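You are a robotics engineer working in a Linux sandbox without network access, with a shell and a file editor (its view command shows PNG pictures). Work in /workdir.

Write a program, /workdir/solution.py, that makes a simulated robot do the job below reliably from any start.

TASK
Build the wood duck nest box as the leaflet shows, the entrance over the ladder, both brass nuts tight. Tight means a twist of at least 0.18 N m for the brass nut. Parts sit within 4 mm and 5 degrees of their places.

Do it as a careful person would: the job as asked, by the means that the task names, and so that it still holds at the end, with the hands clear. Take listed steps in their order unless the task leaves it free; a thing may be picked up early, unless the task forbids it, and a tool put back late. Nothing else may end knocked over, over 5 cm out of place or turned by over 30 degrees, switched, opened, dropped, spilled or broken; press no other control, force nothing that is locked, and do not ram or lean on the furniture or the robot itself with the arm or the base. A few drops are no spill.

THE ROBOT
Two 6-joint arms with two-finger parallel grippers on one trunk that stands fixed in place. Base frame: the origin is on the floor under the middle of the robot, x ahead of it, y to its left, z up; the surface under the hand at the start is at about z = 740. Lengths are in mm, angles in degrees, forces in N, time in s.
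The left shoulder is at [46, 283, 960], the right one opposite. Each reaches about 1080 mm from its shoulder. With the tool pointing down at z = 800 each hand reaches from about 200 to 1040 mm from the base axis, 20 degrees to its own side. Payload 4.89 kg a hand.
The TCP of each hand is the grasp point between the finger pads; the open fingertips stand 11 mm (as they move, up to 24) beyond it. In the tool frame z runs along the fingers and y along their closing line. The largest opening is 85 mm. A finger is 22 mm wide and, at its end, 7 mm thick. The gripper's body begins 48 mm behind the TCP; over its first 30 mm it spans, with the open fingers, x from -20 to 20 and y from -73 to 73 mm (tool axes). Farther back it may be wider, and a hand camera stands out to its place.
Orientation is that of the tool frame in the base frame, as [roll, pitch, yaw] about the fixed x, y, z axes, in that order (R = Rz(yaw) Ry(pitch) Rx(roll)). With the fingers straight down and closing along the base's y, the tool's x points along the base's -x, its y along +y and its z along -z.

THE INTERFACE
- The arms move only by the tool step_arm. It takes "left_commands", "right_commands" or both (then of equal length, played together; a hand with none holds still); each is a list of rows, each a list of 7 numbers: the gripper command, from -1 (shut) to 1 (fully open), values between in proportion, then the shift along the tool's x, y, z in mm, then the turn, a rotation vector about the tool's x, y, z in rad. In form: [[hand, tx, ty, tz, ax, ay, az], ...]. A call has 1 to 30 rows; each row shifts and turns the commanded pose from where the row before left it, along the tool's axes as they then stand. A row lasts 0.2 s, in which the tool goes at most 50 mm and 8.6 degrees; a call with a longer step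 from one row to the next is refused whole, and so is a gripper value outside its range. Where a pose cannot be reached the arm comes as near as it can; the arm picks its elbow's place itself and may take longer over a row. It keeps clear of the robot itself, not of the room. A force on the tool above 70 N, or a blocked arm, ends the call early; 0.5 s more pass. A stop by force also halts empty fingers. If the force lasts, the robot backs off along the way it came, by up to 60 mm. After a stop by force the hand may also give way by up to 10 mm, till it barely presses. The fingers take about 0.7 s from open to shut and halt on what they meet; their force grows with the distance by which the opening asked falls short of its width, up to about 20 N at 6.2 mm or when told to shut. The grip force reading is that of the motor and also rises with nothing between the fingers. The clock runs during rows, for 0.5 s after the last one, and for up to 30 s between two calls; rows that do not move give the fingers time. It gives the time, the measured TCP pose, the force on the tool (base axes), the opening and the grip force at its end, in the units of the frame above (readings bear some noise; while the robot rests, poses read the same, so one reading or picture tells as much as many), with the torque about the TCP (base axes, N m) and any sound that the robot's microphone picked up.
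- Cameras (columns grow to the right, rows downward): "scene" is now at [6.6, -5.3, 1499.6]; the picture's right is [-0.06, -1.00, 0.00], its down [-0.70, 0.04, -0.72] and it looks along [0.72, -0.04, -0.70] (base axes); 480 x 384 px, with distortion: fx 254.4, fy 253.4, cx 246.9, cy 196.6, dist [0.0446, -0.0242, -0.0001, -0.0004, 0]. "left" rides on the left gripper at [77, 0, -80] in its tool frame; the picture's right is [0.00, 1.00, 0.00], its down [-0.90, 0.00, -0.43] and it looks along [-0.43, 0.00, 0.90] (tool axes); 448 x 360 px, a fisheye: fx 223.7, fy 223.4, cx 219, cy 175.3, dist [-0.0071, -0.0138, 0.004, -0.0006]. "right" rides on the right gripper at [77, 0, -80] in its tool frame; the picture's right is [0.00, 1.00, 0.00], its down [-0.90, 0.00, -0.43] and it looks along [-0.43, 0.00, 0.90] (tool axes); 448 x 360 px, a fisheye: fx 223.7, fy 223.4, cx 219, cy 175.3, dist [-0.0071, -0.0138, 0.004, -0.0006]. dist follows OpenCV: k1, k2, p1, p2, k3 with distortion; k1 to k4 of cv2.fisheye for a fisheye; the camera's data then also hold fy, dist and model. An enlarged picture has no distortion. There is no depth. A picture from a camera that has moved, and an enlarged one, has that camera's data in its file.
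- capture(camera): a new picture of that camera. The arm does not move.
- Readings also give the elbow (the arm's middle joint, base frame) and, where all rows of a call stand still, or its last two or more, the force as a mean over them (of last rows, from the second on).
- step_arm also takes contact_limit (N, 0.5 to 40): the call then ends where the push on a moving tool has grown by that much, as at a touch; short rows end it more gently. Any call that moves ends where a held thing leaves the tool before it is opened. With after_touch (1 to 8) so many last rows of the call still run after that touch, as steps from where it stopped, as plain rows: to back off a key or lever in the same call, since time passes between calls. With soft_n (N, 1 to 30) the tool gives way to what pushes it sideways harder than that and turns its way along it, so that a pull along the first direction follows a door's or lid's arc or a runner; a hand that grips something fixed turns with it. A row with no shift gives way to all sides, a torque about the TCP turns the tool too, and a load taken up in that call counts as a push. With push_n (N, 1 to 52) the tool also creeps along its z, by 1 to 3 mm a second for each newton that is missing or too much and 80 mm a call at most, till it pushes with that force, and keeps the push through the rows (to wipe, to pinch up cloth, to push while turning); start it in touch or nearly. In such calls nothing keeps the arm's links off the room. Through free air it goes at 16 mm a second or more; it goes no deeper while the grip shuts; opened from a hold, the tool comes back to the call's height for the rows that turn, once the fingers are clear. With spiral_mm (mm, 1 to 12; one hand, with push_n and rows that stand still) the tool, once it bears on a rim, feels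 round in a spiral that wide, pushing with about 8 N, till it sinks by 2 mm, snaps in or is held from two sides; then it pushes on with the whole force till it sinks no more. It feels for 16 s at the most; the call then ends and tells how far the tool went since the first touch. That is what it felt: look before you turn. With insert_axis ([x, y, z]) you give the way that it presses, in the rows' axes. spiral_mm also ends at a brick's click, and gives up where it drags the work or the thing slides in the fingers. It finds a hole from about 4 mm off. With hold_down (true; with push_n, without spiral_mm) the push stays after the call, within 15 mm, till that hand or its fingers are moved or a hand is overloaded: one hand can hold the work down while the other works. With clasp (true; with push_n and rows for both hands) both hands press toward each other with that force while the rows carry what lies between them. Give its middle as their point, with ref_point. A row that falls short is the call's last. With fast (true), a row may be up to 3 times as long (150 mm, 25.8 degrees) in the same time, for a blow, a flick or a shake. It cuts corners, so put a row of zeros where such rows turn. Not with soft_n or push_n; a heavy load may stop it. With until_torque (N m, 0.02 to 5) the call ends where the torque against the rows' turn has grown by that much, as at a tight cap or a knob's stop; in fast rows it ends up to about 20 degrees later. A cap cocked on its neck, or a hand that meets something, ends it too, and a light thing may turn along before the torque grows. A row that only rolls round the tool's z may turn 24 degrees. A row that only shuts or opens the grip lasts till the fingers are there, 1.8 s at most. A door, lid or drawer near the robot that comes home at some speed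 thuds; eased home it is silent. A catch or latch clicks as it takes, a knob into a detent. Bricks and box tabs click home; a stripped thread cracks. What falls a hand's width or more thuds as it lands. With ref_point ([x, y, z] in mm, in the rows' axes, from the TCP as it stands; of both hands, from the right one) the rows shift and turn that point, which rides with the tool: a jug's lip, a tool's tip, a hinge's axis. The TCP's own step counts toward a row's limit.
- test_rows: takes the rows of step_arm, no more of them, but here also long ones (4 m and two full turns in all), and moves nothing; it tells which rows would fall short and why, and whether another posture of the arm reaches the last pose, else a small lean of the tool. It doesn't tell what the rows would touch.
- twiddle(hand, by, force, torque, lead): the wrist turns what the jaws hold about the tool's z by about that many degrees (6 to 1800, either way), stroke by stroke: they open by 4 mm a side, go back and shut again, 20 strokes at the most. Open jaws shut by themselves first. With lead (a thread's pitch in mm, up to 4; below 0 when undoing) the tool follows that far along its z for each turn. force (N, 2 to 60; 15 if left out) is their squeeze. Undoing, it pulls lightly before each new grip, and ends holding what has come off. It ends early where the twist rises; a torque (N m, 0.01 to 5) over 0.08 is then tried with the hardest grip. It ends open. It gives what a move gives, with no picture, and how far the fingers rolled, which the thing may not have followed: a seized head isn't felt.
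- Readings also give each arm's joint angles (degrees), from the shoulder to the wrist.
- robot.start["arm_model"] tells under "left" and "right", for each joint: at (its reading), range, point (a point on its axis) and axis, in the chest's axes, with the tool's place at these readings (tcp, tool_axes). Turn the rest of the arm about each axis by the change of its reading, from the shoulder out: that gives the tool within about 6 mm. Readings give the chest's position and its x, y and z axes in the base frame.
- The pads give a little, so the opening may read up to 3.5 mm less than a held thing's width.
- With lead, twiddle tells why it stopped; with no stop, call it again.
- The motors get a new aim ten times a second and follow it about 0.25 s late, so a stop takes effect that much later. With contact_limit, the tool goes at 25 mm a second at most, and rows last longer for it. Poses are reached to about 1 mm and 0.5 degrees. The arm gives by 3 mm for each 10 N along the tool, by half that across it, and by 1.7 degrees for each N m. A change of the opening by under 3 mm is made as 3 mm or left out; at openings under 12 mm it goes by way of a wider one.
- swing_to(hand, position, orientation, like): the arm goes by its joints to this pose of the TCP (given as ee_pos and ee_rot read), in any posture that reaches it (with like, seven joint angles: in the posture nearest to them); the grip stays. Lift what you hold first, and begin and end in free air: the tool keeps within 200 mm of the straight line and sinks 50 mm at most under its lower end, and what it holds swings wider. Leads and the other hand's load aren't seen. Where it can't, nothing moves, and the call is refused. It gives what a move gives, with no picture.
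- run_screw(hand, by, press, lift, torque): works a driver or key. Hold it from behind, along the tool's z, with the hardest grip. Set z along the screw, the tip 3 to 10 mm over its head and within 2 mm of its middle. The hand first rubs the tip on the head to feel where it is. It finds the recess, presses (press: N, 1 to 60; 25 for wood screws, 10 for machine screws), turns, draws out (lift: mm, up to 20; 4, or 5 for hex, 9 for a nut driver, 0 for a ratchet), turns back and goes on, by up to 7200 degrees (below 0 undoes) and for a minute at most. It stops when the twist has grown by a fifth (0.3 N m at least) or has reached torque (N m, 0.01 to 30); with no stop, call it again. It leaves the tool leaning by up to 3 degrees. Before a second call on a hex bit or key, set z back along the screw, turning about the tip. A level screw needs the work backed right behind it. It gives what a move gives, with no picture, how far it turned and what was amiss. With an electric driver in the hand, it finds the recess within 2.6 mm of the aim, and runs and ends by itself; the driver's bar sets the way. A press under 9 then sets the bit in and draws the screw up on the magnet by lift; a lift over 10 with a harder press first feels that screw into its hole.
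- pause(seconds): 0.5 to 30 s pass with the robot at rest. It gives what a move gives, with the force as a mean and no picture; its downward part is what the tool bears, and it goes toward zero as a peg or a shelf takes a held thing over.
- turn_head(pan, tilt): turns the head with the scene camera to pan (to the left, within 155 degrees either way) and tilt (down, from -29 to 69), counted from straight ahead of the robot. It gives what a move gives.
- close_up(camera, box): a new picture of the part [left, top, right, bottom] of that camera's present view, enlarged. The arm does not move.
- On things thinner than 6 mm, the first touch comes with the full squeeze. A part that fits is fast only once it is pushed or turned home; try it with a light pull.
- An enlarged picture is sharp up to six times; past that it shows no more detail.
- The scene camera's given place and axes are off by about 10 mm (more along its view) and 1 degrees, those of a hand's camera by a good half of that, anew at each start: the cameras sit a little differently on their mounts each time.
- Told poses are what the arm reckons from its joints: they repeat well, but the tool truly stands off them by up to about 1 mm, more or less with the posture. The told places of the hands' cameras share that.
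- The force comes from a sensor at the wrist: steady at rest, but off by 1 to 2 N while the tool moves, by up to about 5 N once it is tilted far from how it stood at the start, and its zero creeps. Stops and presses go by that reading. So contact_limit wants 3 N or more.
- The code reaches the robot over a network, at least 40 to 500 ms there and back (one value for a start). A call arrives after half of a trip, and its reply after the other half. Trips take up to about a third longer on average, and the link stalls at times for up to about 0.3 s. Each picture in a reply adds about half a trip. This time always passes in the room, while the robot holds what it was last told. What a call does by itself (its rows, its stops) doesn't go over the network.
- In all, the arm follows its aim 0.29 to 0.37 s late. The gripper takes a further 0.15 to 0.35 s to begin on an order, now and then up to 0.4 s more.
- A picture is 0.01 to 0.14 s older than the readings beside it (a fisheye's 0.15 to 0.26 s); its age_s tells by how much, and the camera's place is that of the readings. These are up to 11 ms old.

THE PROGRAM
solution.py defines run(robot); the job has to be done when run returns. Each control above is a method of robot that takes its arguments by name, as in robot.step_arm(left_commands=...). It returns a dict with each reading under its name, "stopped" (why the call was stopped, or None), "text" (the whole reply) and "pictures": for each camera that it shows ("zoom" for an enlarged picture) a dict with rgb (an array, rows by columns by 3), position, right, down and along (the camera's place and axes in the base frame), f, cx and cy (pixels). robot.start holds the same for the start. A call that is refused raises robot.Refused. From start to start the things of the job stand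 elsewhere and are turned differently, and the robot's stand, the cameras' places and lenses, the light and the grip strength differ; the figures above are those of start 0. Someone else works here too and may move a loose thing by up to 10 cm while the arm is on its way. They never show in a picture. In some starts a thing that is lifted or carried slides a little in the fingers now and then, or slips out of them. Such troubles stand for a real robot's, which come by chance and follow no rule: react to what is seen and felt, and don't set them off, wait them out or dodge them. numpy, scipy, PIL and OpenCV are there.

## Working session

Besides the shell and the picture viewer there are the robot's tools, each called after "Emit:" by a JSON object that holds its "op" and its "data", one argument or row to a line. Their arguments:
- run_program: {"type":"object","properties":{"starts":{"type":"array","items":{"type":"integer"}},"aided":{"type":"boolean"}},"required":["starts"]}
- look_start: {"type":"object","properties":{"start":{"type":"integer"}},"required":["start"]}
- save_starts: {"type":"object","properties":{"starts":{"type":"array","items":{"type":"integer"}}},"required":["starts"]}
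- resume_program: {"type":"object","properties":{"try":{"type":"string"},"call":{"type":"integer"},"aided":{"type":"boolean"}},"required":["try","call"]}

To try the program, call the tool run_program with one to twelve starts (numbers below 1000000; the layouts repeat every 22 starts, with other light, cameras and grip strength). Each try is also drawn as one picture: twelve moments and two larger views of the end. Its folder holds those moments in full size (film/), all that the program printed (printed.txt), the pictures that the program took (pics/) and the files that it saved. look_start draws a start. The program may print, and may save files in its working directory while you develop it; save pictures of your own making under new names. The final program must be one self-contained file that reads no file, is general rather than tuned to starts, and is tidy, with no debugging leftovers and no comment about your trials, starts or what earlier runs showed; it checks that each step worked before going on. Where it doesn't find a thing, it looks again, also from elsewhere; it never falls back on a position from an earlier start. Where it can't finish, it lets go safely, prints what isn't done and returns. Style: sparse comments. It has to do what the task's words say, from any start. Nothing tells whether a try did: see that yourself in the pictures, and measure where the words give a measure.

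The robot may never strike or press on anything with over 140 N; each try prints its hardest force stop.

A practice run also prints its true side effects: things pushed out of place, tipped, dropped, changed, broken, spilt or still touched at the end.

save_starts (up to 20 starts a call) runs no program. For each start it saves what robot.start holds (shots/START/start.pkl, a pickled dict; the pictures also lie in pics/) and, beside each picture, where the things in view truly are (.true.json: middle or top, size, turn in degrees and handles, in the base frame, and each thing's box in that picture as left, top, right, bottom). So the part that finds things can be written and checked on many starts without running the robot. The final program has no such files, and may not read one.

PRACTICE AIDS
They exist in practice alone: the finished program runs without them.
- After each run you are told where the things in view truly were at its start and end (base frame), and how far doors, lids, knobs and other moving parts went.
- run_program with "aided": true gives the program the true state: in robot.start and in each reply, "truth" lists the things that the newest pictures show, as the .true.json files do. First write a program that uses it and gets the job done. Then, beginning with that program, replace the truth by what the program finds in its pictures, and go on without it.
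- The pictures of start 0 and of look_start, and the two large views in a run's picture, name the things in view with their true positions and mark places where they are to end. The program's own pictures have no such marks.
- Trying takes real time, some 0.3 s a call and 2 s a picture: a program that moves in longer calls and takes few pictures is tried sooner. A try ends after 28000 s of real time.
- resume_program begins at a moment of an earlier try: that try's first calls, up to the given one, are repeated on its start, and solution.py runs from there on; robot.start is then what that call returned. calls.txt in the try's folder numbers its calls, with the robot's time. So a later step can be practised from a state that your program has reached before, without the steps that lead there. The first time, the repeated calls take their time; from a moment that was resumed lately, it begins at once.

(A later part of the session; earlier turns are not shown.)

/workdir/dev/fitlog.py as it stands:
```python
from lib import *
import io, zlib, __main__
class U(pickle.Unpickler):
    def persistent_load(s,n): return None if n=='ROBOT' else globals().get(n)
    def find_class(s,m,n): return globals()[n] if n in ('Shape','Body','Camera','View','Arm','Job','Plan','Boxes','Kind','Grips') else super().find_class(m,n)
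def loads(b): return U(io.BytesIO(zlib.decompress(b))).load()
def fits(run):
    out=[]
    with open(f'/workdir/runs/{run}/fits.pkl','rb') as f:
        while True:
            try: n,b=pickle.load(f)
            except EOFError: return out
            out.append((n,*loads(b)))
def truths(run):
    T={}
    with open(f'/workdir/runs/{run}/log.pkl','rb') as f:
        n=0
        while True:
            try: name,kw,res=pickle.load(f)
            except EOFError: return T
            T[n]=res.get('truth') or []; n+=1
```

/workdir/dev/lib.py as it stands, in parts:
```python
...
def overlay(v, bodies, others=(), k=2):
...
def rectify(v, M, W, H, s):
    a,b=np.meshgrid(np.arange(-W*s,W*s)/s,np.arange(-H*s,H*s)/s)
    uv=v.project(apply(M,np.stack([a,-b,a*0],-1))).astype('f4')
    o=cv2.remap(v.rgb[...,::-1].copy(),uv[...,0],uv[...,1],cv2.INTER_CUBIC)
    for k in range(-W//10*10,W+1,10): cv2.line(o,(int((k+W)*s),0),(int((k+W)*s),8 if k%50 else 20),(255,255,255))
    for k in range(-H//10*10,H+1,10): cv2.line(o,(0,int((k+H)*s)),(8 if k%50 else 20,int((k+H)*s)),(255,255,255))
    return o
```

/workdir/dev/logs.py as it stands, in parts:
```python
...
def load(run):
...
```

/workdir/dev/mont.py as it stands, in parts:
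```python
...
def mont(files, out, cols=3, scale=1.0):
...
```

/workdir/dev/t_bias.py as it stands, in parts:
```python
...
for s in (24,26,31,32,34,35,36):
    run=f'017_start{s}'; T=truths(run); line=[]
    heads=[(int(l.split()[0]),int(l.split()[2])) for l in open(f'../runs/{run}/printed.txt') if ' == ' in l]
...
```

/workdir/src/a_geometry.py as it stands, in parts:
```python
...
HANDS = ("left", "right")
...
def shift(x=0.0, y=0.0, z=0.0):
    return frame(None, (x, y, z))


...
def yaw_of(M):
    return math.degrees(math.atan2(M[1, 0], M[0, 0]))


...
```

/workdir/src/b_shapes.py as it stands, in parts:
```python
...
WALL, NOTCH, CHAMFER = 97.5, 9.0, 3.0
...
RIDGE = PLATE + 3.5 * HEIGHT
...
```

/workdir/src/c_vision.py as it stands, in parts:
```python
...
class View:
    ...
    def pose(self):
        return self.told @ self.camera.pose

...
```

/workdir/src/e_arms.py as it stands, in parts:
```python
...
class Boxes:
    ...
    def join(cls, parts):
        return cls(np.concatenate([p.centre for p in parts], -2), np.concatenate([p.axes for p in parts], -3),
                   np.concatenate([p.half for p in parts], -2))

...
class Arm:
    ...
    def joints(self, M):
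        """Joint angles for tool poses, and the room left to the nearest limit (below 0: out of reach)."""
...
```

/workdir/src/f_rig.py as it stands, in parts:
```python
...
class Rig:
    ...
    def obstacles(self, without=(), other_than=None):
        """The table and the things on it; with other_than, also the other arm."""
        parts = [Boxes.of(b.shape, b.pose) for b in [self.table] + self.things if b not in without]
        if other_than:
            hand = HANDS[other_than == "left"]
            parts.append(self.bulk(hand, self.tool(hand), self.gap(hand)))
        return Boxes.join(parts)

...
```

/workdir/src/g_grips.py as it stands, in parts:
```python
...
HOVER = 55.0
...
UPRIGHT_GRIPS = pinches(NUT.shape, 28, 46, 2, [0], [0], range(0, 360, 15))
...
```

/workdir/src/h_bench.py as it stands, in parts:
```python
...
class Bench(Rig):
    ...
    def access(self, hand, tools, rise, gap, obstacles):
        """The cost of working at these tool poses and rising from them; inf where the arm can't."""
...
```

View /workdir/dev/v/a.png

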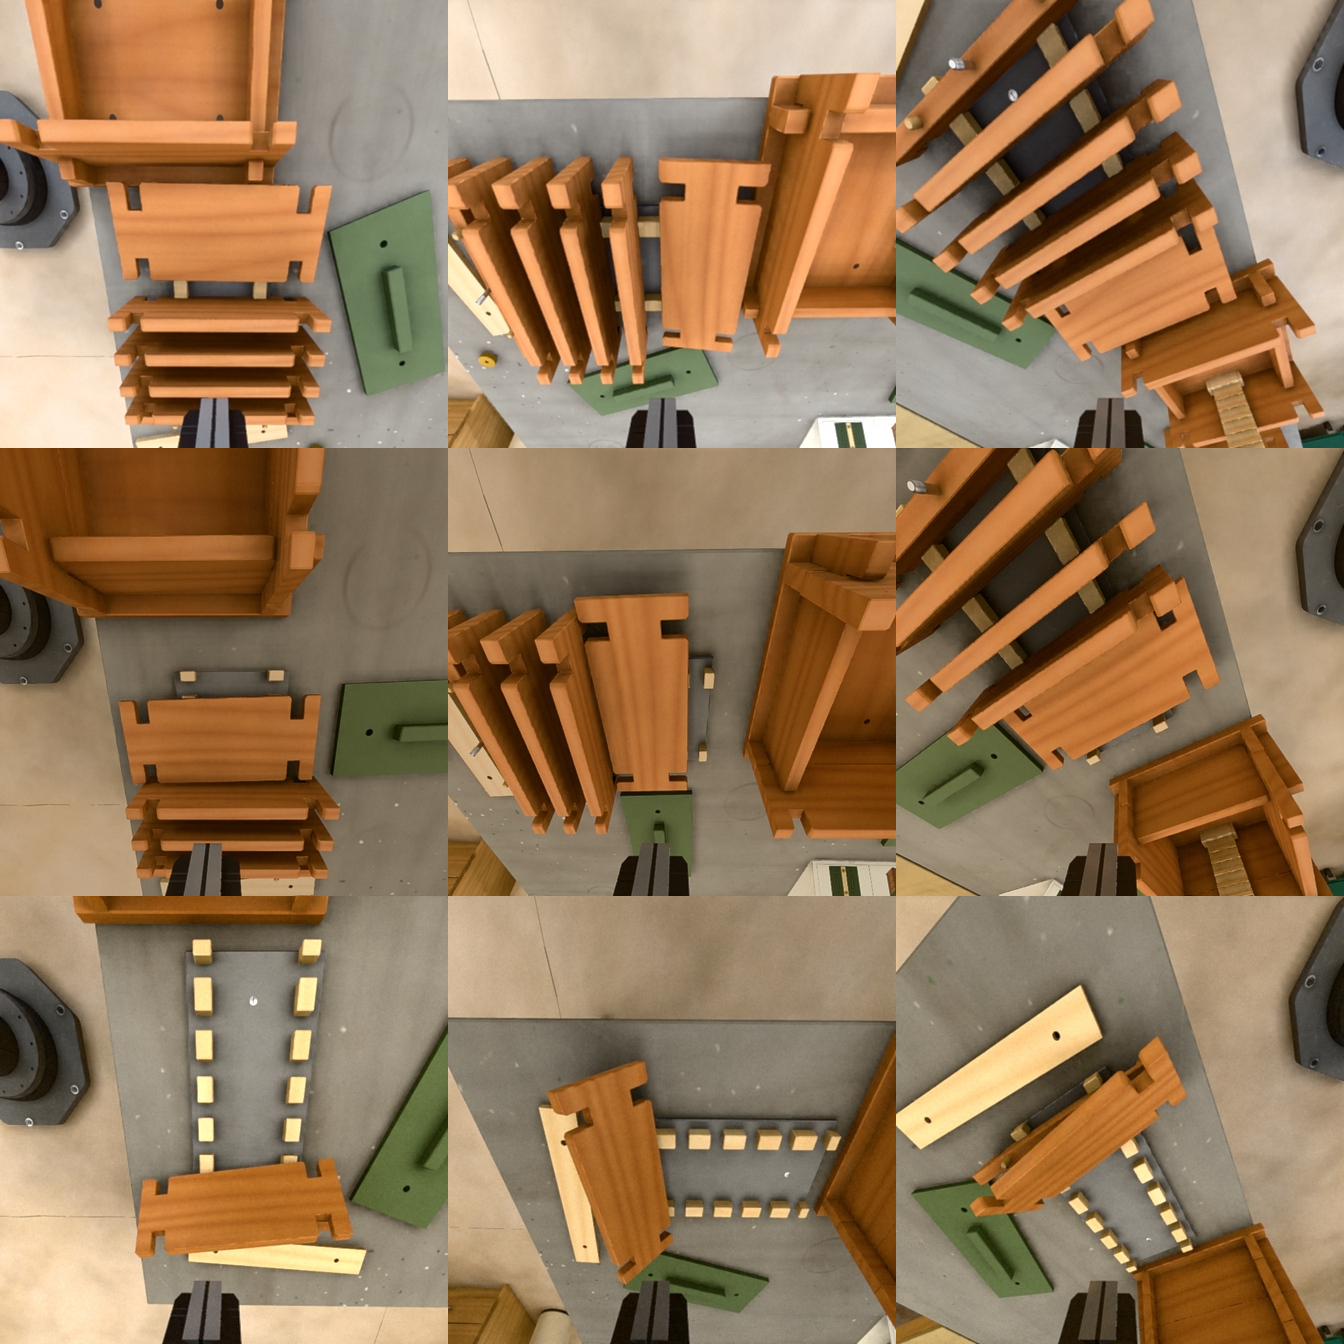

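```bash
cd /workdir; sed -n '/== 16/,$p' runs/017_start36/printed.txt | cut -c1-330; echo; sed -n '/== 2 /,/== 4 /p' runs/017_start23/printed.txt | cut -c1-200; sed -n '/== 1 /,/== 2 /p' runs/017_start38/printed.txt | cut -c1-200
```

```text
 274 == 16 the left top board  t=580 real=40220
 276    fit top board [0.1 0.4 0.0 -0.0 0.0 -0.0] 0.92/178
 279   took top board left at [739.9 467.0 749.0] 0 grip [-8.3 0.0 60.6] [0.12 0.00 -0.99] off [0.0 0.0 -1.0 0.1 0.3 0.2] gap 14.7
 281    fit top board [-0.2 0.1 0.3 -0.1 -0.3 -0.0] 0.97/142 | floor [0.7 -0.3 0.0 0.0 0.0 0.0] 0.83/470
 283    step_arm left {'contact_limit': 6} [672.6 96.3 1150.5] F [0.6 0.3 0.2] gap 14.7 -> CONTACT | 
 283   seat True [0.1 0.1 -0.1 -0.1 -0.1 0.1] box [681.1 -2.6 740.6] 0.4
 286    fit top board [0.4 -0.5 -0.0 0.0 -0.0 0.2] 0.94/157 | floor [-0.2 -0.6 -0.0 0.0 0.0 0.1] 0.85/635
 286 == 17 the right top board  t=604 real=40259
 289    fit top board [0.3 -0.1 0.0 0.0 0.0 -0.0] 0.85/230
 292   took top board right at [740.4 -467.5 749.0] -0 grip [-8.3 0.0 60.6] [0.12 0.00 -0.99] off [0.1 -0.0 -0.6 -0.2 -0.1 -0.2] gap 15.2
 294    fit top board [-1.0 -0.2 0.1 0.1 -0.2 -0.1] 0.91/152 | floor [0.1 0.0 0.0 0.0 -0.0 -0.2] 0.83/930
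 296    step_arm right {'contact_limit': 6} [673.9 -99.5 1150.1] F [0.5 -0.6 -0.2] gap 14.7 -> CONTACT | 
 296   seat True [0.2 -0.4 -0.9 0.1 -0.4 -0.0] box [681.0 -3.2 740.6] 0.2
 299    fit top board [0.9 0.2 -0.1 0.2 -0.0 0.2] 0.93/169 | floor [-0.1 0.5 -0.0 0.0 0.0 -0.0] 0.82/796
 299 == 18 a roof half  t=631 real=40298
 301    fit roof half [1.3 0.2 0.0 0.0 -0.0 -0.2] 0.88/243
 304   took roof half right at [1050.1 -298.0 740.0] 174 grip [18.6 -0.0 41.2] [-0.47 0.00 -0.88] off [-1.0 -0.0 -0.5 0.0 -0.1 0.1] gap 20.0
 306    fit roof half [-0.4 0.2 0.4 -0.1 0.0 -0.1] 0.85/184 | floor [1.2 -1.4 -0.0 0.0 0.0 0.2] 0.91/74
 308    step_arm right {'contact_limit': 6} [750.2 -20.8 1186.2] F [1.6 -1.8 -3.4] gap 20.0 -> CONTACT | 
 308   seat True [0.2 0.2 -0.1 0.1 0.0 -0.0] box [682.1 -4.1 740.6] 0.4
 311    fit roof half [-0.2 0.0 -0.3 -0.1 0.2 0.1] 0.91/247 | floor [-0.4 0.4 0.0 0.0 -0.0 0.0] 0.87/210
 311 == 19 a roof half  t=656 real=40336
 314    fit roof half [-1.2 0.8 0.0 -0.0 0.0 0.0] 0.78/277
 317   took roof half left at [954.6 330.1 740.0] 87 grip [2.2 0.0 40.0] [-0.12 0.00 -0.99] off [-0.1 0.0 1.0 -0.2 0.3 -0.0] gap 20.0
 319    fit roof half [-0.1 0.2 0.2 0.0 -0.1 0.1] 0.96/243 | floor [-0.5 0.6 -0.0 -0.0 -0.0 0.2] 0.94/85
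 321    step_arm left {'contact_limit': 6} [613.9 0.1 1183.2] F [-0.4 0.7 -1.6] gap 20.0 -> CONTACT | 
 321   seat True [0.1 -0.5 -0.2 0.0 -0.1 0.2] box [681.3 -3.1 740.6] 0.5
 324    fit roof half [0.9 -0.3 -0.3 -0.1 -0.2 0.2] 0.95/279 | floor [-0.2 -0.0 -0.0 0.0 -0.0 0.1] 0.77/223
 324 == 20 the batten  t=684 real=40377
 327    fit batten [0.5 0.3 -0.0 -0.0 0.0 0.0] 0.92/165
 330   took batten right at [760.8 -554.4 740.0] 172 grip [13.9 -0.0 26.1] [-0.24 0.00 -0.97] off [-0.1 0.0 0.3 -0.2 0.2 -0.1] gap 43.9
 332    fit batten [-0.4 0.2 0.8 -0.0 0.1 -0.0] 0.91/156 | floor [1.2 -0.8 -0.0 0.0 0.0 -0.5] 0.72/278
 334    step_arm right {'contact_limit': 6} [681.9 -16.3 1206.6] F [0.2 -0.9 -0.5] gap 43.9 -> CONTACT | 
 335    step_arm right {'push_n': 8, 'spiral_mm': 4} [681.4 -16.3 1206.4] F [0.3 -0.9 5.9] gap 43.9 -> None | clock: 725.0 left_ee_pos: [482.3, 620.6, 1129.3] left_ee_rot: [-179.7, 0.2, 179.9] left_wrist_force: [0.5, 0.5, -0.7] left_mean force: [0.39, 0.5, -0.66] left_wrist_torque: [-0.05, 0.07, 0.02] left_finger_gap: 38.4 left_
 335   seat False [-0.2 -0.6 24.7 0.1 0.2 0.0] box [682.2 -4.0 740.6] 0.1
 337    fit batten [-0.5 -0.1 -0.0 0.0 0.1 -0.0] 0.90/156 | floor [0.2 -0.4 -0.0 0.0 0.0 0.6] 0.74/273
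 339    step_arm right {'contact_limit': 6} [682.2 -17.1 1206.7] F [0.2 -0.9 -0.6] gap 43.9 -> CONTACT | 
 340    step_arm right {'push_n': 8, 'spiral_mm': 4} [681.0 -16.0 1206.4] F [0.3 -0.9 6.0] gap 43.9 -> None | clock: 747.1 left_ee_pos: [482.2, 620.6, 1129.4] left_ee_rot: [-179.7, 0.2, 179.9] left_wrist_force: [0.3, 0.7, -0.8] left_mean force: [0.22, 0.54, -0.66] left_wrist_torque: [-0.08, 0.04, 0.02] left_finger_gap: 38.4 left
 340   seat False [-1.3 -1.2 24.6 0.2 0.2 -0.6] box [682.4 -4.4 740.6] 0.7
 342    fit batten [0.2 0.1 -0.1 -0.0 0.0 -0.0] 0.90/158 | floor [0.6 0.9 -0.0 0.0 0.0 -0.0] 0.62/268
 344    step_arm right {'contact_limit': 6} [682.9 -16.3 1206.5] F [0.2 -1.3 -0.1] gap 43.9 -> CONTACT | 
 345    step_arm right {'push_n': 8, 'spiral_mm': 4} [682.4 -15.1 1206.5] F [0.5 -0.9 5.9] gap 43.9 -> None | clock: 769.1 left_ee_pos: [482.2, 620.5, 1129.4] left_ee_rot: [-179.7, 0.2, 180.0] left_wrist_force: [-0.1, 0.6, -0.3] left_mean force: [-0.18, 0.57, -0.65] left_wrist_torque: [-0.07, -0.01, 0.02] left_finger_gap: 38.4 l
 345   seat False [-1.1 -0.3 24.6 0.1 0.2 -0.7] box [682.9 -3.4 740.6] 0.7
 345 FAILED the batten does not go home

  58 == 2 bringing the floor within reach  t=144 real=39603
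  60    fit floor [-0.3 1.3 -0.0 0.0 -0.0 0.1] 0.66/547
  63   took floor right at [900.8 44.7 740.0] 92 grip [-97.5 4.8 67.5] [-0.00 -0.26 -0.97] off [-0.6 -0.0 0.7 0.2 0.1 -0.1] gap 15.1
  68    fit floor [0.2 0.4 0.0 0.0 -0.0 0.3] 0.53/719
  68 TROUBLE the floor is not where it was
  70    fit floor [-0.0 0.1 0.0 0.0 0.0 -0.6] 0.88/464
  70    fit floor [-0.1 0.8 -0.0 -0.0 0.0 -0.5] 0.42/451
  70    fit floor [0.0 -0.5 0.0 -0.0 -0.0 -0.5] 0.81/458
  70    fit floor [0.2 -0.6 -0.0 -0.0 -0.0 -0.6] 0.41/439
  70   refound [-38.0 221.5 -0.0 -0.0 -0.0 -91.1]
  73    fit floor [1.1 -0.8 0.0 -0.0 -0.0 -0.1] 0.51/528
  73 TROUBLE the floor is not where it was
  75    fit floor [0.5 -0.8 0.0 -0.0 -0.0 -0.6] 0.88/465
  75    fit floor [-0.2 -0.6 -0.0 -0.0 -0.0 -0.5] 0.41/458
  75    fit floor [-0.5 0.8 0.0 0.0 0.0 -0.6] 0.78/470
  75    fit floor [0.2 0.6 -0.0 -0.0 0.0 -0.5] 0.44/455
  75   refound [0.5 -0.9 -0.0 -0.0 -0.0 -0.0]
  77    fit floor [0.7 -0.4 0.0 -0.0 -0.0 0.0] 0.48/571
  77 TROUBLE the floor is not where it was
  79    fit floor [0.4 1.1 -0.0 -0.0 -0.0 -0.6] 0.87/464
  79    fit floor [-0.6 -0.5 -0.0 -0.0 0.0 -0.6] 0.40/450
  79    fit floor [-0.4 -1.1 -0.0 0.0 0.0 -0.6] 0.77/477
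  79    fit floor [-1.3 0.6 -0.0 0.0 -0.0 -0.6] 0.40/452
  79   refound [-0.2 -0.1 -0.0 0.0 -0.0 -0.0]
  81    fit floor [0.8 0.1 -0.0 -0.0 -0.0 0.1] 0.53/506
  81 TROUBLE the floor is not where it was
  83    fit floor [0.5 1.1 0.0 -0.0 -0.0 -0.6] 0.88/466
  83    fit floor [-0.6 -0.6 -0.0 -0.0 0.0 -0.6] 0.40/450
  83    fit floor [-0.4 0.8 0.0 0.0 0.0 -0.6] 0.77/474
  83    fit floor [0.6 0.6 -0.0 0.0 -0.0 -0.6] 0.40/447
  83   refound [0.1 0.0 0.0 -0.0 0.0 0.0]
  85    fit floor [0.5 -0.0 0.0 -0.0 -0.0 -0.0] 0.57/484
  88   took floor left at [683.1 -1.8 740.0] 1 grip [-97.5 0.0 65.5] [0.00 0.00 -1.00] off [0.2 -0.0 -0.4 0.0 0.2 -0.0] gap 14.9
  92    fit floor [0.7 0.5 -0.0 -0.0 -0.0 0.2] 0.56/511
  92 == 3 standing the ladder upright  t=238 real=39738
  94    fit ladder [0.4 -0.7 0.0 0.0 0.1 -0.2] 0.76/293 | floor [-0.1 -0.1 -0.0 0.0 -0.0 -0.0] 0.82/380
  99    fit ladder [0.4 -0.0 0.0 -0.1 0.1 -0.0] 0.86/254 | floor [-0.1 0.2 -0.0 0.0 -0.0 0.0] 0.82/389
  99 == 4 front wall 1  t=252 real=39758
  22 == 1 the ladder  t=46 real=39376
  24    fit nut [-0.1 0.7 0.0 -0.0 -0.0 -0.0] 0.94/139
  27   took nut left at [759.3 150.9 740.0] -0 grip [3.1 0.0 27.4] [-0.17 0.00 -0.98] off [-0.3 0.0 0.6 0.0 0.0 -0.2] gap 27.4
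  29    step_arm left {'contact_limit': 4} [881.6 697.1 767.0] F [0.1 0.3 1.3] gap 26.6 -> CONTACT | 
  32    fit nut [0.8 0.2 0.0 0.0 -0.0 0.0] 0.91/138
  34    fit nut [0.2 -0.5 0.0 -0.0 -0.0 0.0] 0.95/141
  37   took nut left at [705.3 82.5 740.0] 0 grip [-0.4 1.5 26.8] [0.02 -0.08 -1.00] off [0.2 -0.0 -0.2 -0.0 0.1 -0.1] gap 28.1
  38    step_arm left {} [633.2 711.7 786.3] F [0.1 -0.2 0.5] gap 0.0 -> stopped in row 25 (left hand): the held thing left the tool; the commanded pose is now the measured one | 
  38 TROUBLE the nut slipped out of the left hand from [705.1 83.0 740.0] 0 stop at [633.8 710.0 759.3] 0 None
  45   truth [('wall board', [740.0, 397.0, 804.0], 0.0, 0), ('wall board', [740.0, 441.0, 804.0], 0.0, 0), ('wall board', [740.0, 485.0, 804.0], 0.0, 0), ('wall board', [740.0, 529.0, 804.0], 0.0, 0)
  45    fit nut [-2.1 -0.9 -0.0 0.0 0.0 -0.0] 0.87/15
  47    fit ladder [0.2 0.1 0.0 0.0 0.0 0.1] 0.73/622
  50   took ladder left at [685.9 221.5 740.0] -95 grip [8.7 0.0 26.1] [-0.57 0.00 -0.82] off [0.2 -0.0 0.8 -0.0 -0.1 -0.2] gap 50.0
  52    fit ladder [-0.6 0.4 -0.1 0.0 -1.3 -0.2] 0.90/342 | floor [-0.0 0.8 0.0 -0.0 0.0 -0.3] 0.91/378
  54    step_arm left {'contact_limit': 6} [891.9 109.9 893.8] F [-0.3 0.8 0.6] gap 50.0 -> CONTACT | 
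  55    step_arm left {'push_n': 8, 'spiral_mm': 4} [894.0 110.9 868.8] F [-1.3 0.8 5.2] gap 50.0 -> stopped in row 4 (left hand): it sank and bears again, or is held from two sides; the commanded pos
  55   seat True [0.8 0.6 -2.5 0.1 -0.6 0.4] box [982.8 118.3 740.0] 94.9
  58    fit ladder [-0.2 -0.6 0.4 0.1 0.0 0.2] 0.83/377 | floor [-0.3 -0.5 0.0 0.0 -0.0 -0.1] 0.73/515
  58 == 2 bringing the floor within reach  t=136 real=39541
```

```bash
cd /workdir/dev; cat > x.py <<'E'
from fitlog import *
for s in (23,24,26,29,31,32,34,35,36,38):
    run=f'017_start{s}'
    k,n,job=loads(open(f'../runs/{run}/check4.bin','rb').read())
    T=truths(run); seen={}
    for t in T.values():
        for x in t:
            c=x['centre']
            if 'floor' in x['name']: fl=c
    last=None
    for t in T.values():
        for x in t:
            c=x['centre']
            if 'board' in x['name'] and abs(c[0]-fl[0])<110 and abs(c[1]-fl[1])<110 and x['tilt']<2:
                d=np.subtract(c,fl); lay=(c[2]-814)/55
                if abs(lay-round(lay))<0.03 and (abs(abs(d[0])-97.5)<6 or abs(abs(d[1])-97.5)<6) or abs(c[2]-1135)<1.5:
                    seen[(round(lay),np.sign(d[0]) if abs(d[0])>50 else np.sign(d[1]))]=np.where(np.abs(d[:2])>50,d[:2]-np.sign(d[:2])*97.5,d[:2])
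    print(s,'top lean',(job.box.pose[:2,2]*400).round(1),'z',job.box.pose[2,3].round(1),'xy err',(job.box.pose[:2,3]-fl[:2]).round(1),'yaw %.1f'%yaw_of(job.box.pose),' '.join(f'{k[0]}:{v[0]:.1f},{v[1]:.1f}' for k,v in sorted(seen.items())))
E
python x.py; cd ..; grep -h -B1 'not where it was' runs/01[4-7]*/printed.txt | grep fit | cut -c1-120; grep -h ' fit ' runs/01[5-7]*/printed.txt | grep -v '|' | awk '{n=$3; split($NF,a,"/"); if (a[1]<0.7) print n, a[1], a[2]}' | sort | uniq -c | sort -k2,2 -k3,3n | head -70
```

```text
23 top lean [-0.  0.] z 739.9 xy err [-0.2  0.1] yaw 0.3 0:1.0,-0.5 0:1.0,0.5 1:0.5,-1.0 1:0.5,0.0 2:3.0,-0.5 2:2.0,-0.5 3:3.5,0.0 3:2.5,0.0 4:4.0,-0.5 4:4.0,-0.5 5:3.5,-1.0
24 top lean [0.  1.4] z 740.0 xy err [-0.6  0.5] yaw -0.1 0:0.0,0.5 0:1.0,0.5 1:0.5,1.0 1:0.5,0.0 2:0.0,-0.5 2:1.0,-0.5 3:0.5,1.0 3:0.5,0.0 4:1.0,-0.5 4:1.0,-0.5 5:1.5,1.0 5:1.5,0.0 6:1.0,-0.5 6:1.0,-0.5
26 top lean [-0.7  0. ] z 739.9 xy err [0.7 1. ] yaw -0.6 0:0.0,0.5 0:2.0,0.5 1:0.5,2.0 1:0.5,0.0 2:0.0,0.5 2:2.0,0.5 3:1.5,1.0 3:1.5,-1.0 4:1.0,0.5 4:3.0,0.5 5:2.5,1.0 5:2.5,-1.0 6:2.0,-0.5 6:3.0,-0.5
29 top lean [-0.  -1.4] z 739.8 xy err [-5.9  0.3] yaw -0.9 0:-1.0,-0.5 0:1.0,-0.5 1:-0.5,1.0 1:-0.5,-2.0 2:-1.0,-0.5 2:2.0,0.5 3:0.5,-3.0
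31 top lean [ 2.7 -0. ] z 740.7 xy err [-1.2 -0.4] yaw -0.4 0:0.0,-0.5 0:1.0,-0.5 1:0.5,-1.0 1:0.5,-2.0 2:1.0,-1.5 2:2.0,-1.5 3:2.5,-1.0 3:2.5,-2.0 4:2.0,-0.5 4:3.0,-0.5 5:3.5,0.0 5:3.5,-1.0 6:3.0,-0.5 6:4.0,0.5
32 top lean [0.7 1.4] z 740.3 xy err [-0.4 -0.6] yaw 0.5 0:1.0,-0.5 0:0.0,0.5 1:0.5,-1.0 1:0.5,0.0 2:2.0,-0.5 2:0.0,-0.5 3:1.5,-2.0 3:1.5,0.0 4:2.0,-1.5 4:2.0,-0.5 5:2.5,-1.0 5:2.5,0.0 6:2.0,-0.5 6:3.0,-0.5
34 top lean [-0.7 -0. ] z 740.0 xy err [-1.4 -1. ] yaw 0.7 0:0.0,-0.5 0:1.0,-0.5 1:0.5,1.0 1:0.5,0.0 2:1.0,0.5 2:1.0,0.5 3:1.5,1.0 3:1.5,-1.0 4:1.0,0.5 4:3.0,0.5 5:1.5,1.0 5:1.5,-1.0 6:1.0,-0.5 6:2.0,-0.5
35 top lean [-2.7  2.1] z 739.5 xy err [-0.9  0.6] yaw -0.3 0:-1.0,0.5 0:0.0,0.5 1:0.5,1.0 1:0.5,-1.0 2:0.0,-0.5 2:2.0,-0.5 3:0.5,0.0 3:0.5,-2.0 4:1.0,-1.5 4:3.0,-1.5 5:1.5,-1.0 5:1.5,-3.0 6:0.0,-2.5 6:2.0,-2.5
36 top lean [0.  1.4] z 740.6 xy err [ 0.3 -0. ] yaw -0.4 0:-1.0,-0.5 0:0.0,0.5 1:-0.5,0.0 1:0.5,0.0 2:0.0,-0.5 2:0.0,-0.5 3:0.5,-1.0 3:0.5,0.0 4:1.0,0.5 4:0.0,0.5 5:1.5,0.0 5:1.5,1.0 6:2.0,0.5 6:1.0,0.5
38 top lean [-2.7 -1.4] z 739.2 xy err [0.5 0.6] yaw -0.1 0:-1.0,0.5 0:1.0,0.5 1:-0.5,0.0 1:-0.5,-1.0 2:-1.0,-0.5 2:0.0,-0.5 3:-0.5,0.0 3:-0.5,-1.0 4:-1.0,-0.5 4:0.0,-1.5
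  59    fit floor [0.3 -0.1 -0.0 -0.0 0.0 -0.2] 0.20/509
  86    fit wall board [-0.1 0.1 0.0 -0.0 -0.0 -0.0] 0.04/208
 311    fit nut [-0.2 0.1 0.0 -0.0 -0.0 0.0] 0.00/141
  68    fit floor [0.2 0.4 0.0 0.0 -0.0 0.3] 0.53/719
  73    fit floor [1.1 -0.8 0.0 -0.0 -0.0 -0.1] 0.51/528
  77    fit floor [0.7 -0.4 0.0 -0.0 -0.0 0.0] 0.48/571
  81    fit floor [0.8 0.1 -0.0 -0.0 -0.0 0.1] 0.53/506
 258    fit roof half [0.1 -0.5 0.0 0.0 -0.0 0.2] 0.14/207
      1 floor 0.40 447
      1 floor 0.40 452
      2 floor 0.40 450
      1 floor 0.41 439
      1 floor 0.41 458
      1 floor 0.42 451
      1 floor 0.44 455
      1 floor 0.48 571
      1 floor 0.51 528
      1 floor 0.53 506
      1 floor 0.53 719
      1 floor 0.56 508
      1 floor 0.56 511
      1 floor 0.57 484
      1 floor 0.58 526
      1 floor 0.58 528
      1 floor 0.58 540
      1 floor 0.59 793
      1 floor 0.60 507
      1 floor 0.61 585
      1 floor 0.62 509
      1 floor 0.62 656
      1 floor 0.65 488
      1 floor 0.66 547
      1 floor 0.66 583
      1 floor 0.66 777
      1 ladder 0.68 606
      1 ladder 0.69 649
      1 nut 0.00 141
      1 nut 0.17 6
      1 nut 0.33 6
      1 nut 0.33 9
      1 nut 0.43 14
      2 nut 0.50 6
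      1 roof 0.14 207
      1 wall 0.24 350
      1 wall 0.30 391
      1 wall 0.33 411
```

```bash
cd /workdir; grep -l '0.04/208' runs/*/printed.txt; f=$(grep -l '0.04/208' runs/*/printed.txt | head -1); grep -B8 -A6 '0.04/208' $f | cut -c1-260; f=$(grep -l '0.20/509' runs/*/printed.txt | head -1); echo $f; grep -B3 -A8 '0.20/509' $f | cut -c1-200; ls runs
```

```text
runs/014_start0/printed.txt
  73    fit floor [-0.1 -1.1 0.0 0.0 -0.0 -0.4] 0.37/249
  73    fit floor [-1.0 -0.9 -0.0 0.0 0.0 -0.5] 0.66/253
  73    fit floor [-0.2 1.1 0.0 -0.0 0.0 -0.3] 0.46/200
  73    fit floor [1.1 0.7 -0.0 -0.0 -0.0 -0.6] 0.52/249
  76    fit floor [1.0 0.7 0.0 0.0 -0.0 -0.1] 0.65/561
  79   took floor right at [794.5 30.5 740.0] 86 grip [-97.5 0.0 65.5] [0.00 0.00 -1.00] off [0.2 0.0 -0.3 0.2 0.1 -0.0] gap 14.8
  83    fit floor [-0.6 0.3 -0.0 -0.0 0.0 -0.0] 0.59/565
  83 == 3 front wall 1  t=199 real=33544
  86    fit wall board [-0.1 0.1 0.0 -0.0 -0.0 -0.0] 0.04/208
the wall board is not where it was: looking for it
Traceback (most recent call last):
  File "solution.py", line 1153, in persist
    return action()
  File "solution.py", line 1398, in attempt
    self.take(body, grips, chosen)
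runs/014_start0/printed.txt
  54   seat True [0.5 -0.1 -0.2 0.1 -0.5 0.0] box [805.5 -6.5 740.0] 90.2
  57    fit ladder [0.4 -0.5 -0.7 0.0 -0.2 0.0] 0.84/533 | floor [-0.3 0.1 -0.1 -0.0 0.0 -0.0] 0.88/368
  57 == 2 bringing the floor within reach  t=134 real=33424
  59    fit floor [0.3 -0.1 -0.0 -0.0 0.0 -0.2] 0.20/509
the floor is not where it was: looking for it
  61    fit floor [-1.4 -1.3 -0.0 0.0 0.0 0.2] 0.24/220
  61    fit floor [-0.6 -0.3 -0.0 -0.0 -0.0 -0.2] 0.25/294
  61    fit floor [-0.4 -0.8 -0.0 0.0 -0.0 -0.0] 0.24/288
  61    fit floor [0.4 -0.9 0.0 0.0 -0.0 -0.1] 0.24/276
  63    fit floor [-0.9 -1.4 0.0 0.0 -0.0 -0.8] 0.20/345
  63    fit floor [-0.5 0.8 -0.0 -0.0 0.0 -0.3] 0.21/389
  63    fit floor [-0.9 -1.4 0.0 0.0 -0.0 0.8] 0.18/367
002_start0
003_start0
004_start0
005_start0
006_start0
006_start2
006_start4
007_start1
007_start10
007_start12
007_start13
007_start14
007_start15
007_start16
007_start17
007_start18
007_start5
007_start7
007_start9
008_start0
009_start0
010_start0
011_start0
012_start5
013_start0
013_start14
013_start5
013_start7
014_start0
014_start14
014_start5
014_start7
015_start0
015_start3
015_start6
015_start8
016_start6
017_start23
017_start24
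017_start26
017_start27
017_start29
017_start31
017_start32
017_start34
017_start35
017_start36
017_start37
017_start38
```

```bash
cd /workdir; sed -n '/== 2/,$p' runs/014_start0/printed.txt | cut -c1-160 | grep -v 'fit floor' ; cd dev; cat > x.py <<'E'
from fitlog import *
ims=[]
for n,views,loose,others,reach in fits('014_start0'):
    if n in (59,86): ims.append(overlay(views[0],list(loose),others,1.3))
mont(ims,'v/a.png',2)
E
python x.py
```

```text
  57 == 2 bringing the floor within reach  t=134 real=33424
the floor is not where it was: looking for it
  79   took floor right at [794.5 30.5 740.0] 86 grip [-97.5 0.0 65.5] [0.00 0.00 -1.00] off [0.2 0.0 -0.3 0.2 0.1 -0.0] gap 14.8
  83 == 3 front wall 1  t=199 real=33544
  86    fit wall board [-0.1 0.1 0.0 -0.0 -0.0 -0.0] 0.04/208
the wall board is not where it was: looking for it
Traceback (most recent call last):
  File "solution.py", line 1153, in persist
    return action()
  File "solution.py", line 1398, in attempt
    self.take(body, grips, chosen)
    ~~~~~~~~~^^^^^^^^^^^^^^^^^^^^^
  File "solution.py", line 1508, in new
    r = old(self, *a, **k); after(self, r, *a, **k); return r
  File "solution.py", line 1124, in take
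    self.confirm(hand, body)
    ~~~~~~~~~~~~^^^^^^^^^^^^
  File "solution.py", line 1118, in confirm
    raise Missing(f"the {body.name} is not where it was")
<run_path>.Missing: the wall board is not where it was

During handling of the above exception, another exception occurred:

Traceback (most recent call last):
  File "solution.py", line 1532, in run
    step()
    ~~~~^^
  File "solution.py", line 1438, in wall
    self.install(board, WALL_GRIPS, either_way(place), 55, HEIGHT + 15, (0, 18 * SIDE[hand]), [hand])
    ~~~~~~~~~~~~^^^^^^^^^^^^^^^^^^^^^^^^^^^^^^^^^^^^^^^^^^^^^^^^^^^^^^^^^^^^^^^^^^^^^^^^^^^^^^^^^^^^^
  File "solution.py", line 1412, in install
    place = self.persist(body, attempt)
  File "solution.py", line 1156, in persist
    body.pose = self.search(body.kind, body.pose, body).pose
                ~~~~~~~~~~~^^^^^^^^^^^^^^^^^^^^^^^^^^^^
  File "solution.py", line 1064, in search
    found = find([self.look(hand, [99, 5, 339, 215])], self.area, kind, others)
  File "solution.py", line 563, in find
    candidates = blobs(views, area, kind, others)
  File "solution.py", line 517, in blobs
    a, b = kind.half
           ^^^^^^^^^
AttributeError: 'NoneType' object has no attribute 'half'
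```

View /workdir/dev/v/a.png

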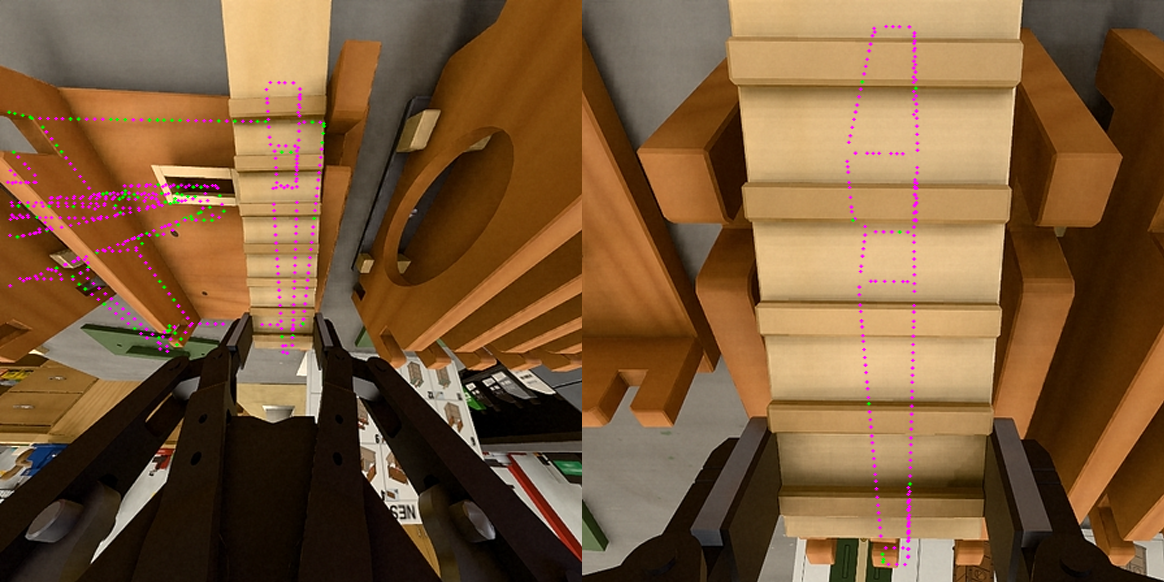

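```bash
cd /workdir/dev; cat t_plan.py; cat > x.py <<'E'
from fitlog import *
k,n,job=loads(open('../runs/017_start26/check22.bin','rb').read())
print({h:b.pose[:3,3] for h,b in job.nuts.items()}, job.box.pose[:3,3], job.area)
nut=job.nuts['left']; obst=job.obstacles([nut,job.table])
for hand in HANDS:
    print(hand,'pick',job.access(hand,nut.pose@UPRIGHT_GRIPS.poses,HOVER,46,obst).round(1))
    g=job.box.pose@shift(0,WALL,RIDGE+29)
    print(hand,'place',job.access(hand,g@UPRIGHT_GRIPS.poses,16,46,obst).round(1), job.arms[hand].joints(shift(z=16)@g@UPRIGHT_GRIPS.poses)[1].round())
print([ (b.name,b.pose[:2,3].round()) for b in job.things])
for run in ('017_start32','017_start35'):
  L=load(run)
  for i,(name,kw,res) in enumerate(L):
    for h in HANDS:
        if name=='step_arm' and h+'_commands' in kw and 14<res[h+'_finger_gap']<16 and 100<i<150: print(i,h,res.get(h+'_mean force'),res[h+'_wrist_force'],res[h+'_wrist_torque'],res[h+'_grasp_force'],res[h+'_ee_pos'][2])
E
python x.py | head -60
```

```text
from lib import *
import traceback
st=pickle.load(open('../shots/0/start.pkl','rb'))
F=pickle.load(open('found.pkl','rb'))
K={k.name:k for k in (FLOOR,ROOF,BATTEN,LADDER,NUT)}
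V='-v' in sys.argv
class Fake:
    Refused=RuntimeError
    def __init__(s):
        s.start=st; s.state={k:v for k,v in st.items() if k not in('pictures','arm_model')}; s.state['stopped']=None; s.t=0; s.n=0; s.width=0; s.low=99
    def step_arm(s,**kw):
        for h in HANDS:
            rows=kw.get(h+'_commands')
            if rows is None: continue
            assert 1<=len(rows)<=30
            M=frame(Rotation.from_euler('xyz',s.state[h+'_ee_rot'],degrees=True).as_matrix(),s.state[h+'_ee_pos'])
            for r in rows:
                assert np.linalg.norm(r[1:4])<=50 and np.degrees(np.linalg.norm(r[4:]))<=8.6,r
                M=M@frame(Rotation.from_rotvec(r[4:]).as_matrix(),r[1:4])
                s.t+=max(.2,np.linalg.norm(r[1:4])/25*('contact_limit' in kw))
                s.low=min(s.low,s.job.arms[h].joints(M)[1])
            s.state=dict(s.state); s.state[h+'_ee_pos']=list(M[:3,3]); s.state[h+'_ee_rot']=list(Rotation.from_matrix(M[:3,:3]).as_euler('xyz',degrees=True))
            s.state[h+'_finger_gap']=(rows[-1][0]+1)*42.5 or s.width
        s.t+=.9; s.n+=1
        return s.state
class T(Job):
    def survey(s):
        f=s.f; y0=f['y0']; s.lane=shift(740,y0,740); s.area=(567,1345,y0-650,y0+655)
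        for h in HANDS:
            r=s.racks[h]=Body('rack',RACK,s.lane@shift(y=SIDE[h]*335))
            r.boards=[Body('wall board',WALL_BOARD,r.pose@slot(SIDE[h],k)) for k in range(6)]+[Body('top board',TOP_BOARD,r.pose@slot(SIDE[h],6))]
            s.things+=[r]+r.boards
        s.racks['left'].boards[0].name='entrance board'
        s.things+=[Body(n,K[n].shape,p.copy(),K[n]) for n,p in f['things']]
        if len(s.parts(NUT))<2: s.things.append(Body('nut',NUT.shape,shift(620,y0-160,740),NUT))
        s.things.append(Body('leaflet',Shape((),*f['leaflet'][1:]),f['leaflet'][0]))
    def confirm(s,h,b): s.robot.t+=.4; s.pics+=1
    def measure(s,h): s.robot.t+=.4; s.pics+=1
    def check(s,h,b,place): s.pics+=1; b.pose=s.box.pose@place; return place
    def route(s,hand,start,goal,gap,load,ob):
        r=super().route(hand,start,goal,gap,load,ob)
        if r is None:
            P=np.array([start,goal]); print('  NOROUTE',hand,P[:,:3,3].round(),P[:,:3,2].round(2).tolist(),s.arms[hand].joints(P),s.clearance(hand,P,gap,ob,load),load and load[0].name,
              {b.name:s.clearance(hand,P,gap,Boxes.of(b.shape,b.pose),load).round() for b in s.things if s.clearance(hand,P,gap,Boxes.of(b.shape,b.pose),load).min()<20})
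        return r
    def slideway(s,goal):
        p=super().slideway(goal)
        if p is not None: s.log.append('way%d c%.0f'%(len(p),Boxes.of(solid(125,125,0,74),p[2:]).distance(s.obstacles([s.box,s.table])).min()))
        return p
    def tighten(s,h,place):
        n,g=s.held[h]; s.release(h,46,22); s.things.remove(n); s.box.shape+=n.shape.at(place)
    def plumb(s):
        grips = PLUMB_GRIPS._replace(poses=FOOT @ PLUMB_GRIPS.poses)
        hand, grip, _ = s.plan(s.box, grips, [s.box.pose]); s.call_up(hand); s.go(hand, shift(z=HOVER) @ s.box.pose @ grip, grips.opening); s.log.append('plumb %s %s'%(hand,grip[:3,[0,2]].T.round(1).tolist()))
    def draw(s,b):
        super().draw(b); s.log.append('DRAW->%.0f,%.0f'%tuple(b.pose[:2,3]))
    def take(s,b,g,p):
        s.robot.width=g.width
        z=(b.pose@p.grip)[:3,2]; goal=p.goal if p.goal.ndim==2 else p.goal[-1]
        ob=s.obstacles([b,s.table]); Q=goal@p.grip
        tilt=np.degrees(np.arccos(np.clip(-z[2],-1,1)))
        s.log.append('%s:%s x%.0f t%.0f r%.0f/%.0f c%.0f/%.0f%s'%(b.name[:3],p.hand[0],p.grip[0,3],tilt,s.arms[p.hand].joints(b.pose@p.grip)[1],s.arms[p.hand].joints(shift(z=70)@Q)[1],
            *s.clearance(p.hand,np.array([b.pose@p.grip,Q]),g.opening,ob), '' if b.shape in(WALL_BOARD,TOP_BOARD) or b is not s.box and goal[2,3]>745 else '->%.0f,%.0f,%.0f'%(goal[0,3],goal[1,3]-s.f['y0'],yaw_of(goal))))
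        super().take(b,g,p)
def sim(run,f):
    R=Fake(); J=T(R); R.job=J; J.f=f; J.log=[]; J.pics=0; t=time.time(); slow=[]
    try:
        for name,step in J.steps():
            t1=time.time(); step()
            if '-s' in sys.argv and 'within' in name: break
            if time.time()-t1>8: slow.append((name,round(time.time()-t1)))
        res='OK'
    except Failed as e: res=f'FAILED {name}: {e}'
    print(run,'y0',round(f['y0']),res,'sim %.0f s, %d calls, %d pics, cpu %.0f, low %.1f'%(R.t,R.n,J.pics,time.time()-t,R.low),slow)
    print('    '+' | '.join(l for l in J.log if V or not l.startswith(('wal','ent','top'))),flush=True)
if __name__=='__main__':
    sel=[a for a in sys.argv[1:] if a[0]!='-']
    for run,f in F.items():
        if not sel or run.split('start')[1] in sel: sim(run,f)
{'left': array([939.81, 676.56, 740.  ]), 'right': array([ 683.16,   17.75, 1174.49])} [685.37 114.73 739.93] (np.float64(568.5364732731422), np.float64(1348.5364732731423), np.float64(-502.15949997767757), np.float64(805.8405000223224))
left pick [inf inf inf inf inf inf inf inf inf inf inf inf inf inf inf inf inf inf inf inf inf inf inf inf]
left place [1.6 1.6 1.6 1.6 1.6 1.6 1.6 1.6 1.6 1.7 2.  inf inf 2.1 1.7 1.6 1.6 1.6 1.6 1.6 1.6 1.6 1.6 1.6] [49. 49. 49. 49. 49. 49. 49. 49. 49. 34. 19.  4.  1. 16. 31. 46. 49. 49. 49. 49. 49. 49. 49. 49.]
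right pick [inf inf inf inf inf inf inf inf inf inf inf inf inf inf inf inf inf inf inf inf inf inf inf inf]
right place [inf inf inf inf inf inf inf inf inf inf inf inf inf inf inf inf inf inf inf inf inf inf inf inf] [-107. -107. -107. -107. -107. -107. -107. -107. -107. -107. -107. -107. -107. -107. -107. -107. -107. -107. -107. -107. -107. -107. -107. -107.]
[('rack', array([740., 485.])), ('rack', array([ 741., -185.])), ('floor', array([685., 115.])), ('nut', array([940., 677.])), ('leaflet', array([1135.,  425.]))]
101 right [-0.22, -0.06, 0.78] [-0.4, -0.1, 0.8] [0.04, -0.07, -0.01] 26.7 854.5
102 right None [-0.5, -0.6, -1.6] [0.06, -0.08, 0.0] 26.7 990.0
104 right None [-0.8, -0.1, -1.1] [-0.01, -0.13, -0.01] 27.0 980.8
105 right None [0.2, -0.1, 0.1] [0.03, 0.0, 0.01] 27.2 919.2
114 left [0.38, -0.66, 1.4] [0.4, -0.9, 1.3] [0.09, 0.02, 0.02] 26.8 854.4
115 left None [0.4, -0.6, -0.9] [0.09, 0.04, -0.02] 26.7 989.7
117 left None [0.1, -0.7, -1.1] [0.08, 0.01, 0.01] 27.0 981.3
118 left None [-0.1, -0.5, 1.8] [0.15, -0.04, 0.04] 26.4 919.5
126 left [0.28, -0.24, 1.23] [0.0, -0.1, 1.3] [0.08, 0.01, 0.04] 26.6 854.3
127 left None [0.5, -0.1, -0.8] [0.02, 0.13, 0.01] 26.9 1044.2
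129 left None [0.9, 0.3, -1.1] [-0.03, 0.21, 0.02] 26.6 1037.1
130 left None [0.1, -0.8, 1.6] [0.23, 0.1, 0.02] 26.5 974.2
139 right [-0.31, 0.1, 0.19] [-0.3, 0.3, 0.4] [0.0, -0.04, 0.01] 26.9 854.7
140 right None [0.0, -0.1, -1.7] [0.04, 0.02, -0.02] 27.0 1045.0
142 right None [-0.3, -0.2, -1.6] [0.04, -0.02, -0.01] 26.2 1036.3
143 right None [-0.9, 0.1, -2.0] [-0.01, -0.05, -0.01] 27.1 999.4
144 right [-0.73, 0.78, 1.48] [-0.7, 0.2, 1.0] [-0.03, -0.1, 0.0] 27.3 974.5
102 right None [0.2, 0.2, -1.3] [-0.06, 0.05, 0.0] 29.7 979.9
103 right None [0.5, 0.2, 1.7] [-0.07, 0.09, -0.02] 29.6 919.2
112 left [-0.53, 0.28, 0.52] [-0.8, 0.2, 0.6] [-0.07, -0.04, -0.01] 29.8 853.7
113 left None [0.1, 0.0, -1.4] [-0.04, 0.01, -0.01] 29.8 988.6
115 left None [-0.6, 0.5, -1.0] [-0.13, -0.06, -0.01] 29.8 980.5
116 left None [-0.1, 0.3, 0.9] [-0.09, -0.04, -0.02] 29.9 918.8
124 left [-0.34, 0.24, 0.57] [-0.3, 0.3, 0.6] [-0.03, -0.05, -0.02] 29.2 854.3
125 left None [-0.2, 0.8, -1.3] [-0.12, 0.03, -0.03] 30.1 1042.5
127 left None [-0.3, 0.7, -1.6] [-0.11, 0.04, -0.02] 29.9 1035.2
128 left None [-0.2, 0.0, 0.7] [-0.07, -0.02, -0.07] 30.2 974.3
137 right [0.57, 0.01, 0.61] [0.3, 0.0, 0.5] [0.01, 0.07, -0.01] 29.8 854.6
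138 right None [1.0, -0.2, -1.3] [0.02, 0.14, -0.02] 29.5 1043.9
140 right None [0.4, -0.1, -1.2] [0.0, 0.1, -0.04] 29.3 1035.7
141 right None [0.3, -0.1, 1.1] [0.0, 0.05, -0.03] 29.8 974.9
149 right [0.52, -0.21, 0.47] [0.4, -0.4, 0.6] [-0.03, 0.09, 0.0] 29.8 854.9
```

```bash
cd /workdir; cp -r src src_bak_0340; cat dev/sub.py; cd dev; cat > x.py <<'E'
from fitlog import *
views,body,drop,others=loads(open('../runs/017_start38/lost208.bin','rb').read())
r=[b for b in others if b.name=='rack'][1]
ims=[rectify(views[0],r.pose@shift(z=z),90,170,2.6) for z in (9,28.5,31)]
mont(ims,'v/a.png',3)
print(views[0].model,views[0].focal,views[0].centre)
E
python x.py
```

```text
def sub(p,*prs):
    p='/workdir/src/'+p if '/' not in p else p
    s=open(p).read()
    for a,b in prs:
        assert s.count(a)==1,(p,a,s.count(a)); s=s.replace(a,b)
    open(p,'w').write(s)
pinhole [280.6 280.6] [223.8 354.8]
```

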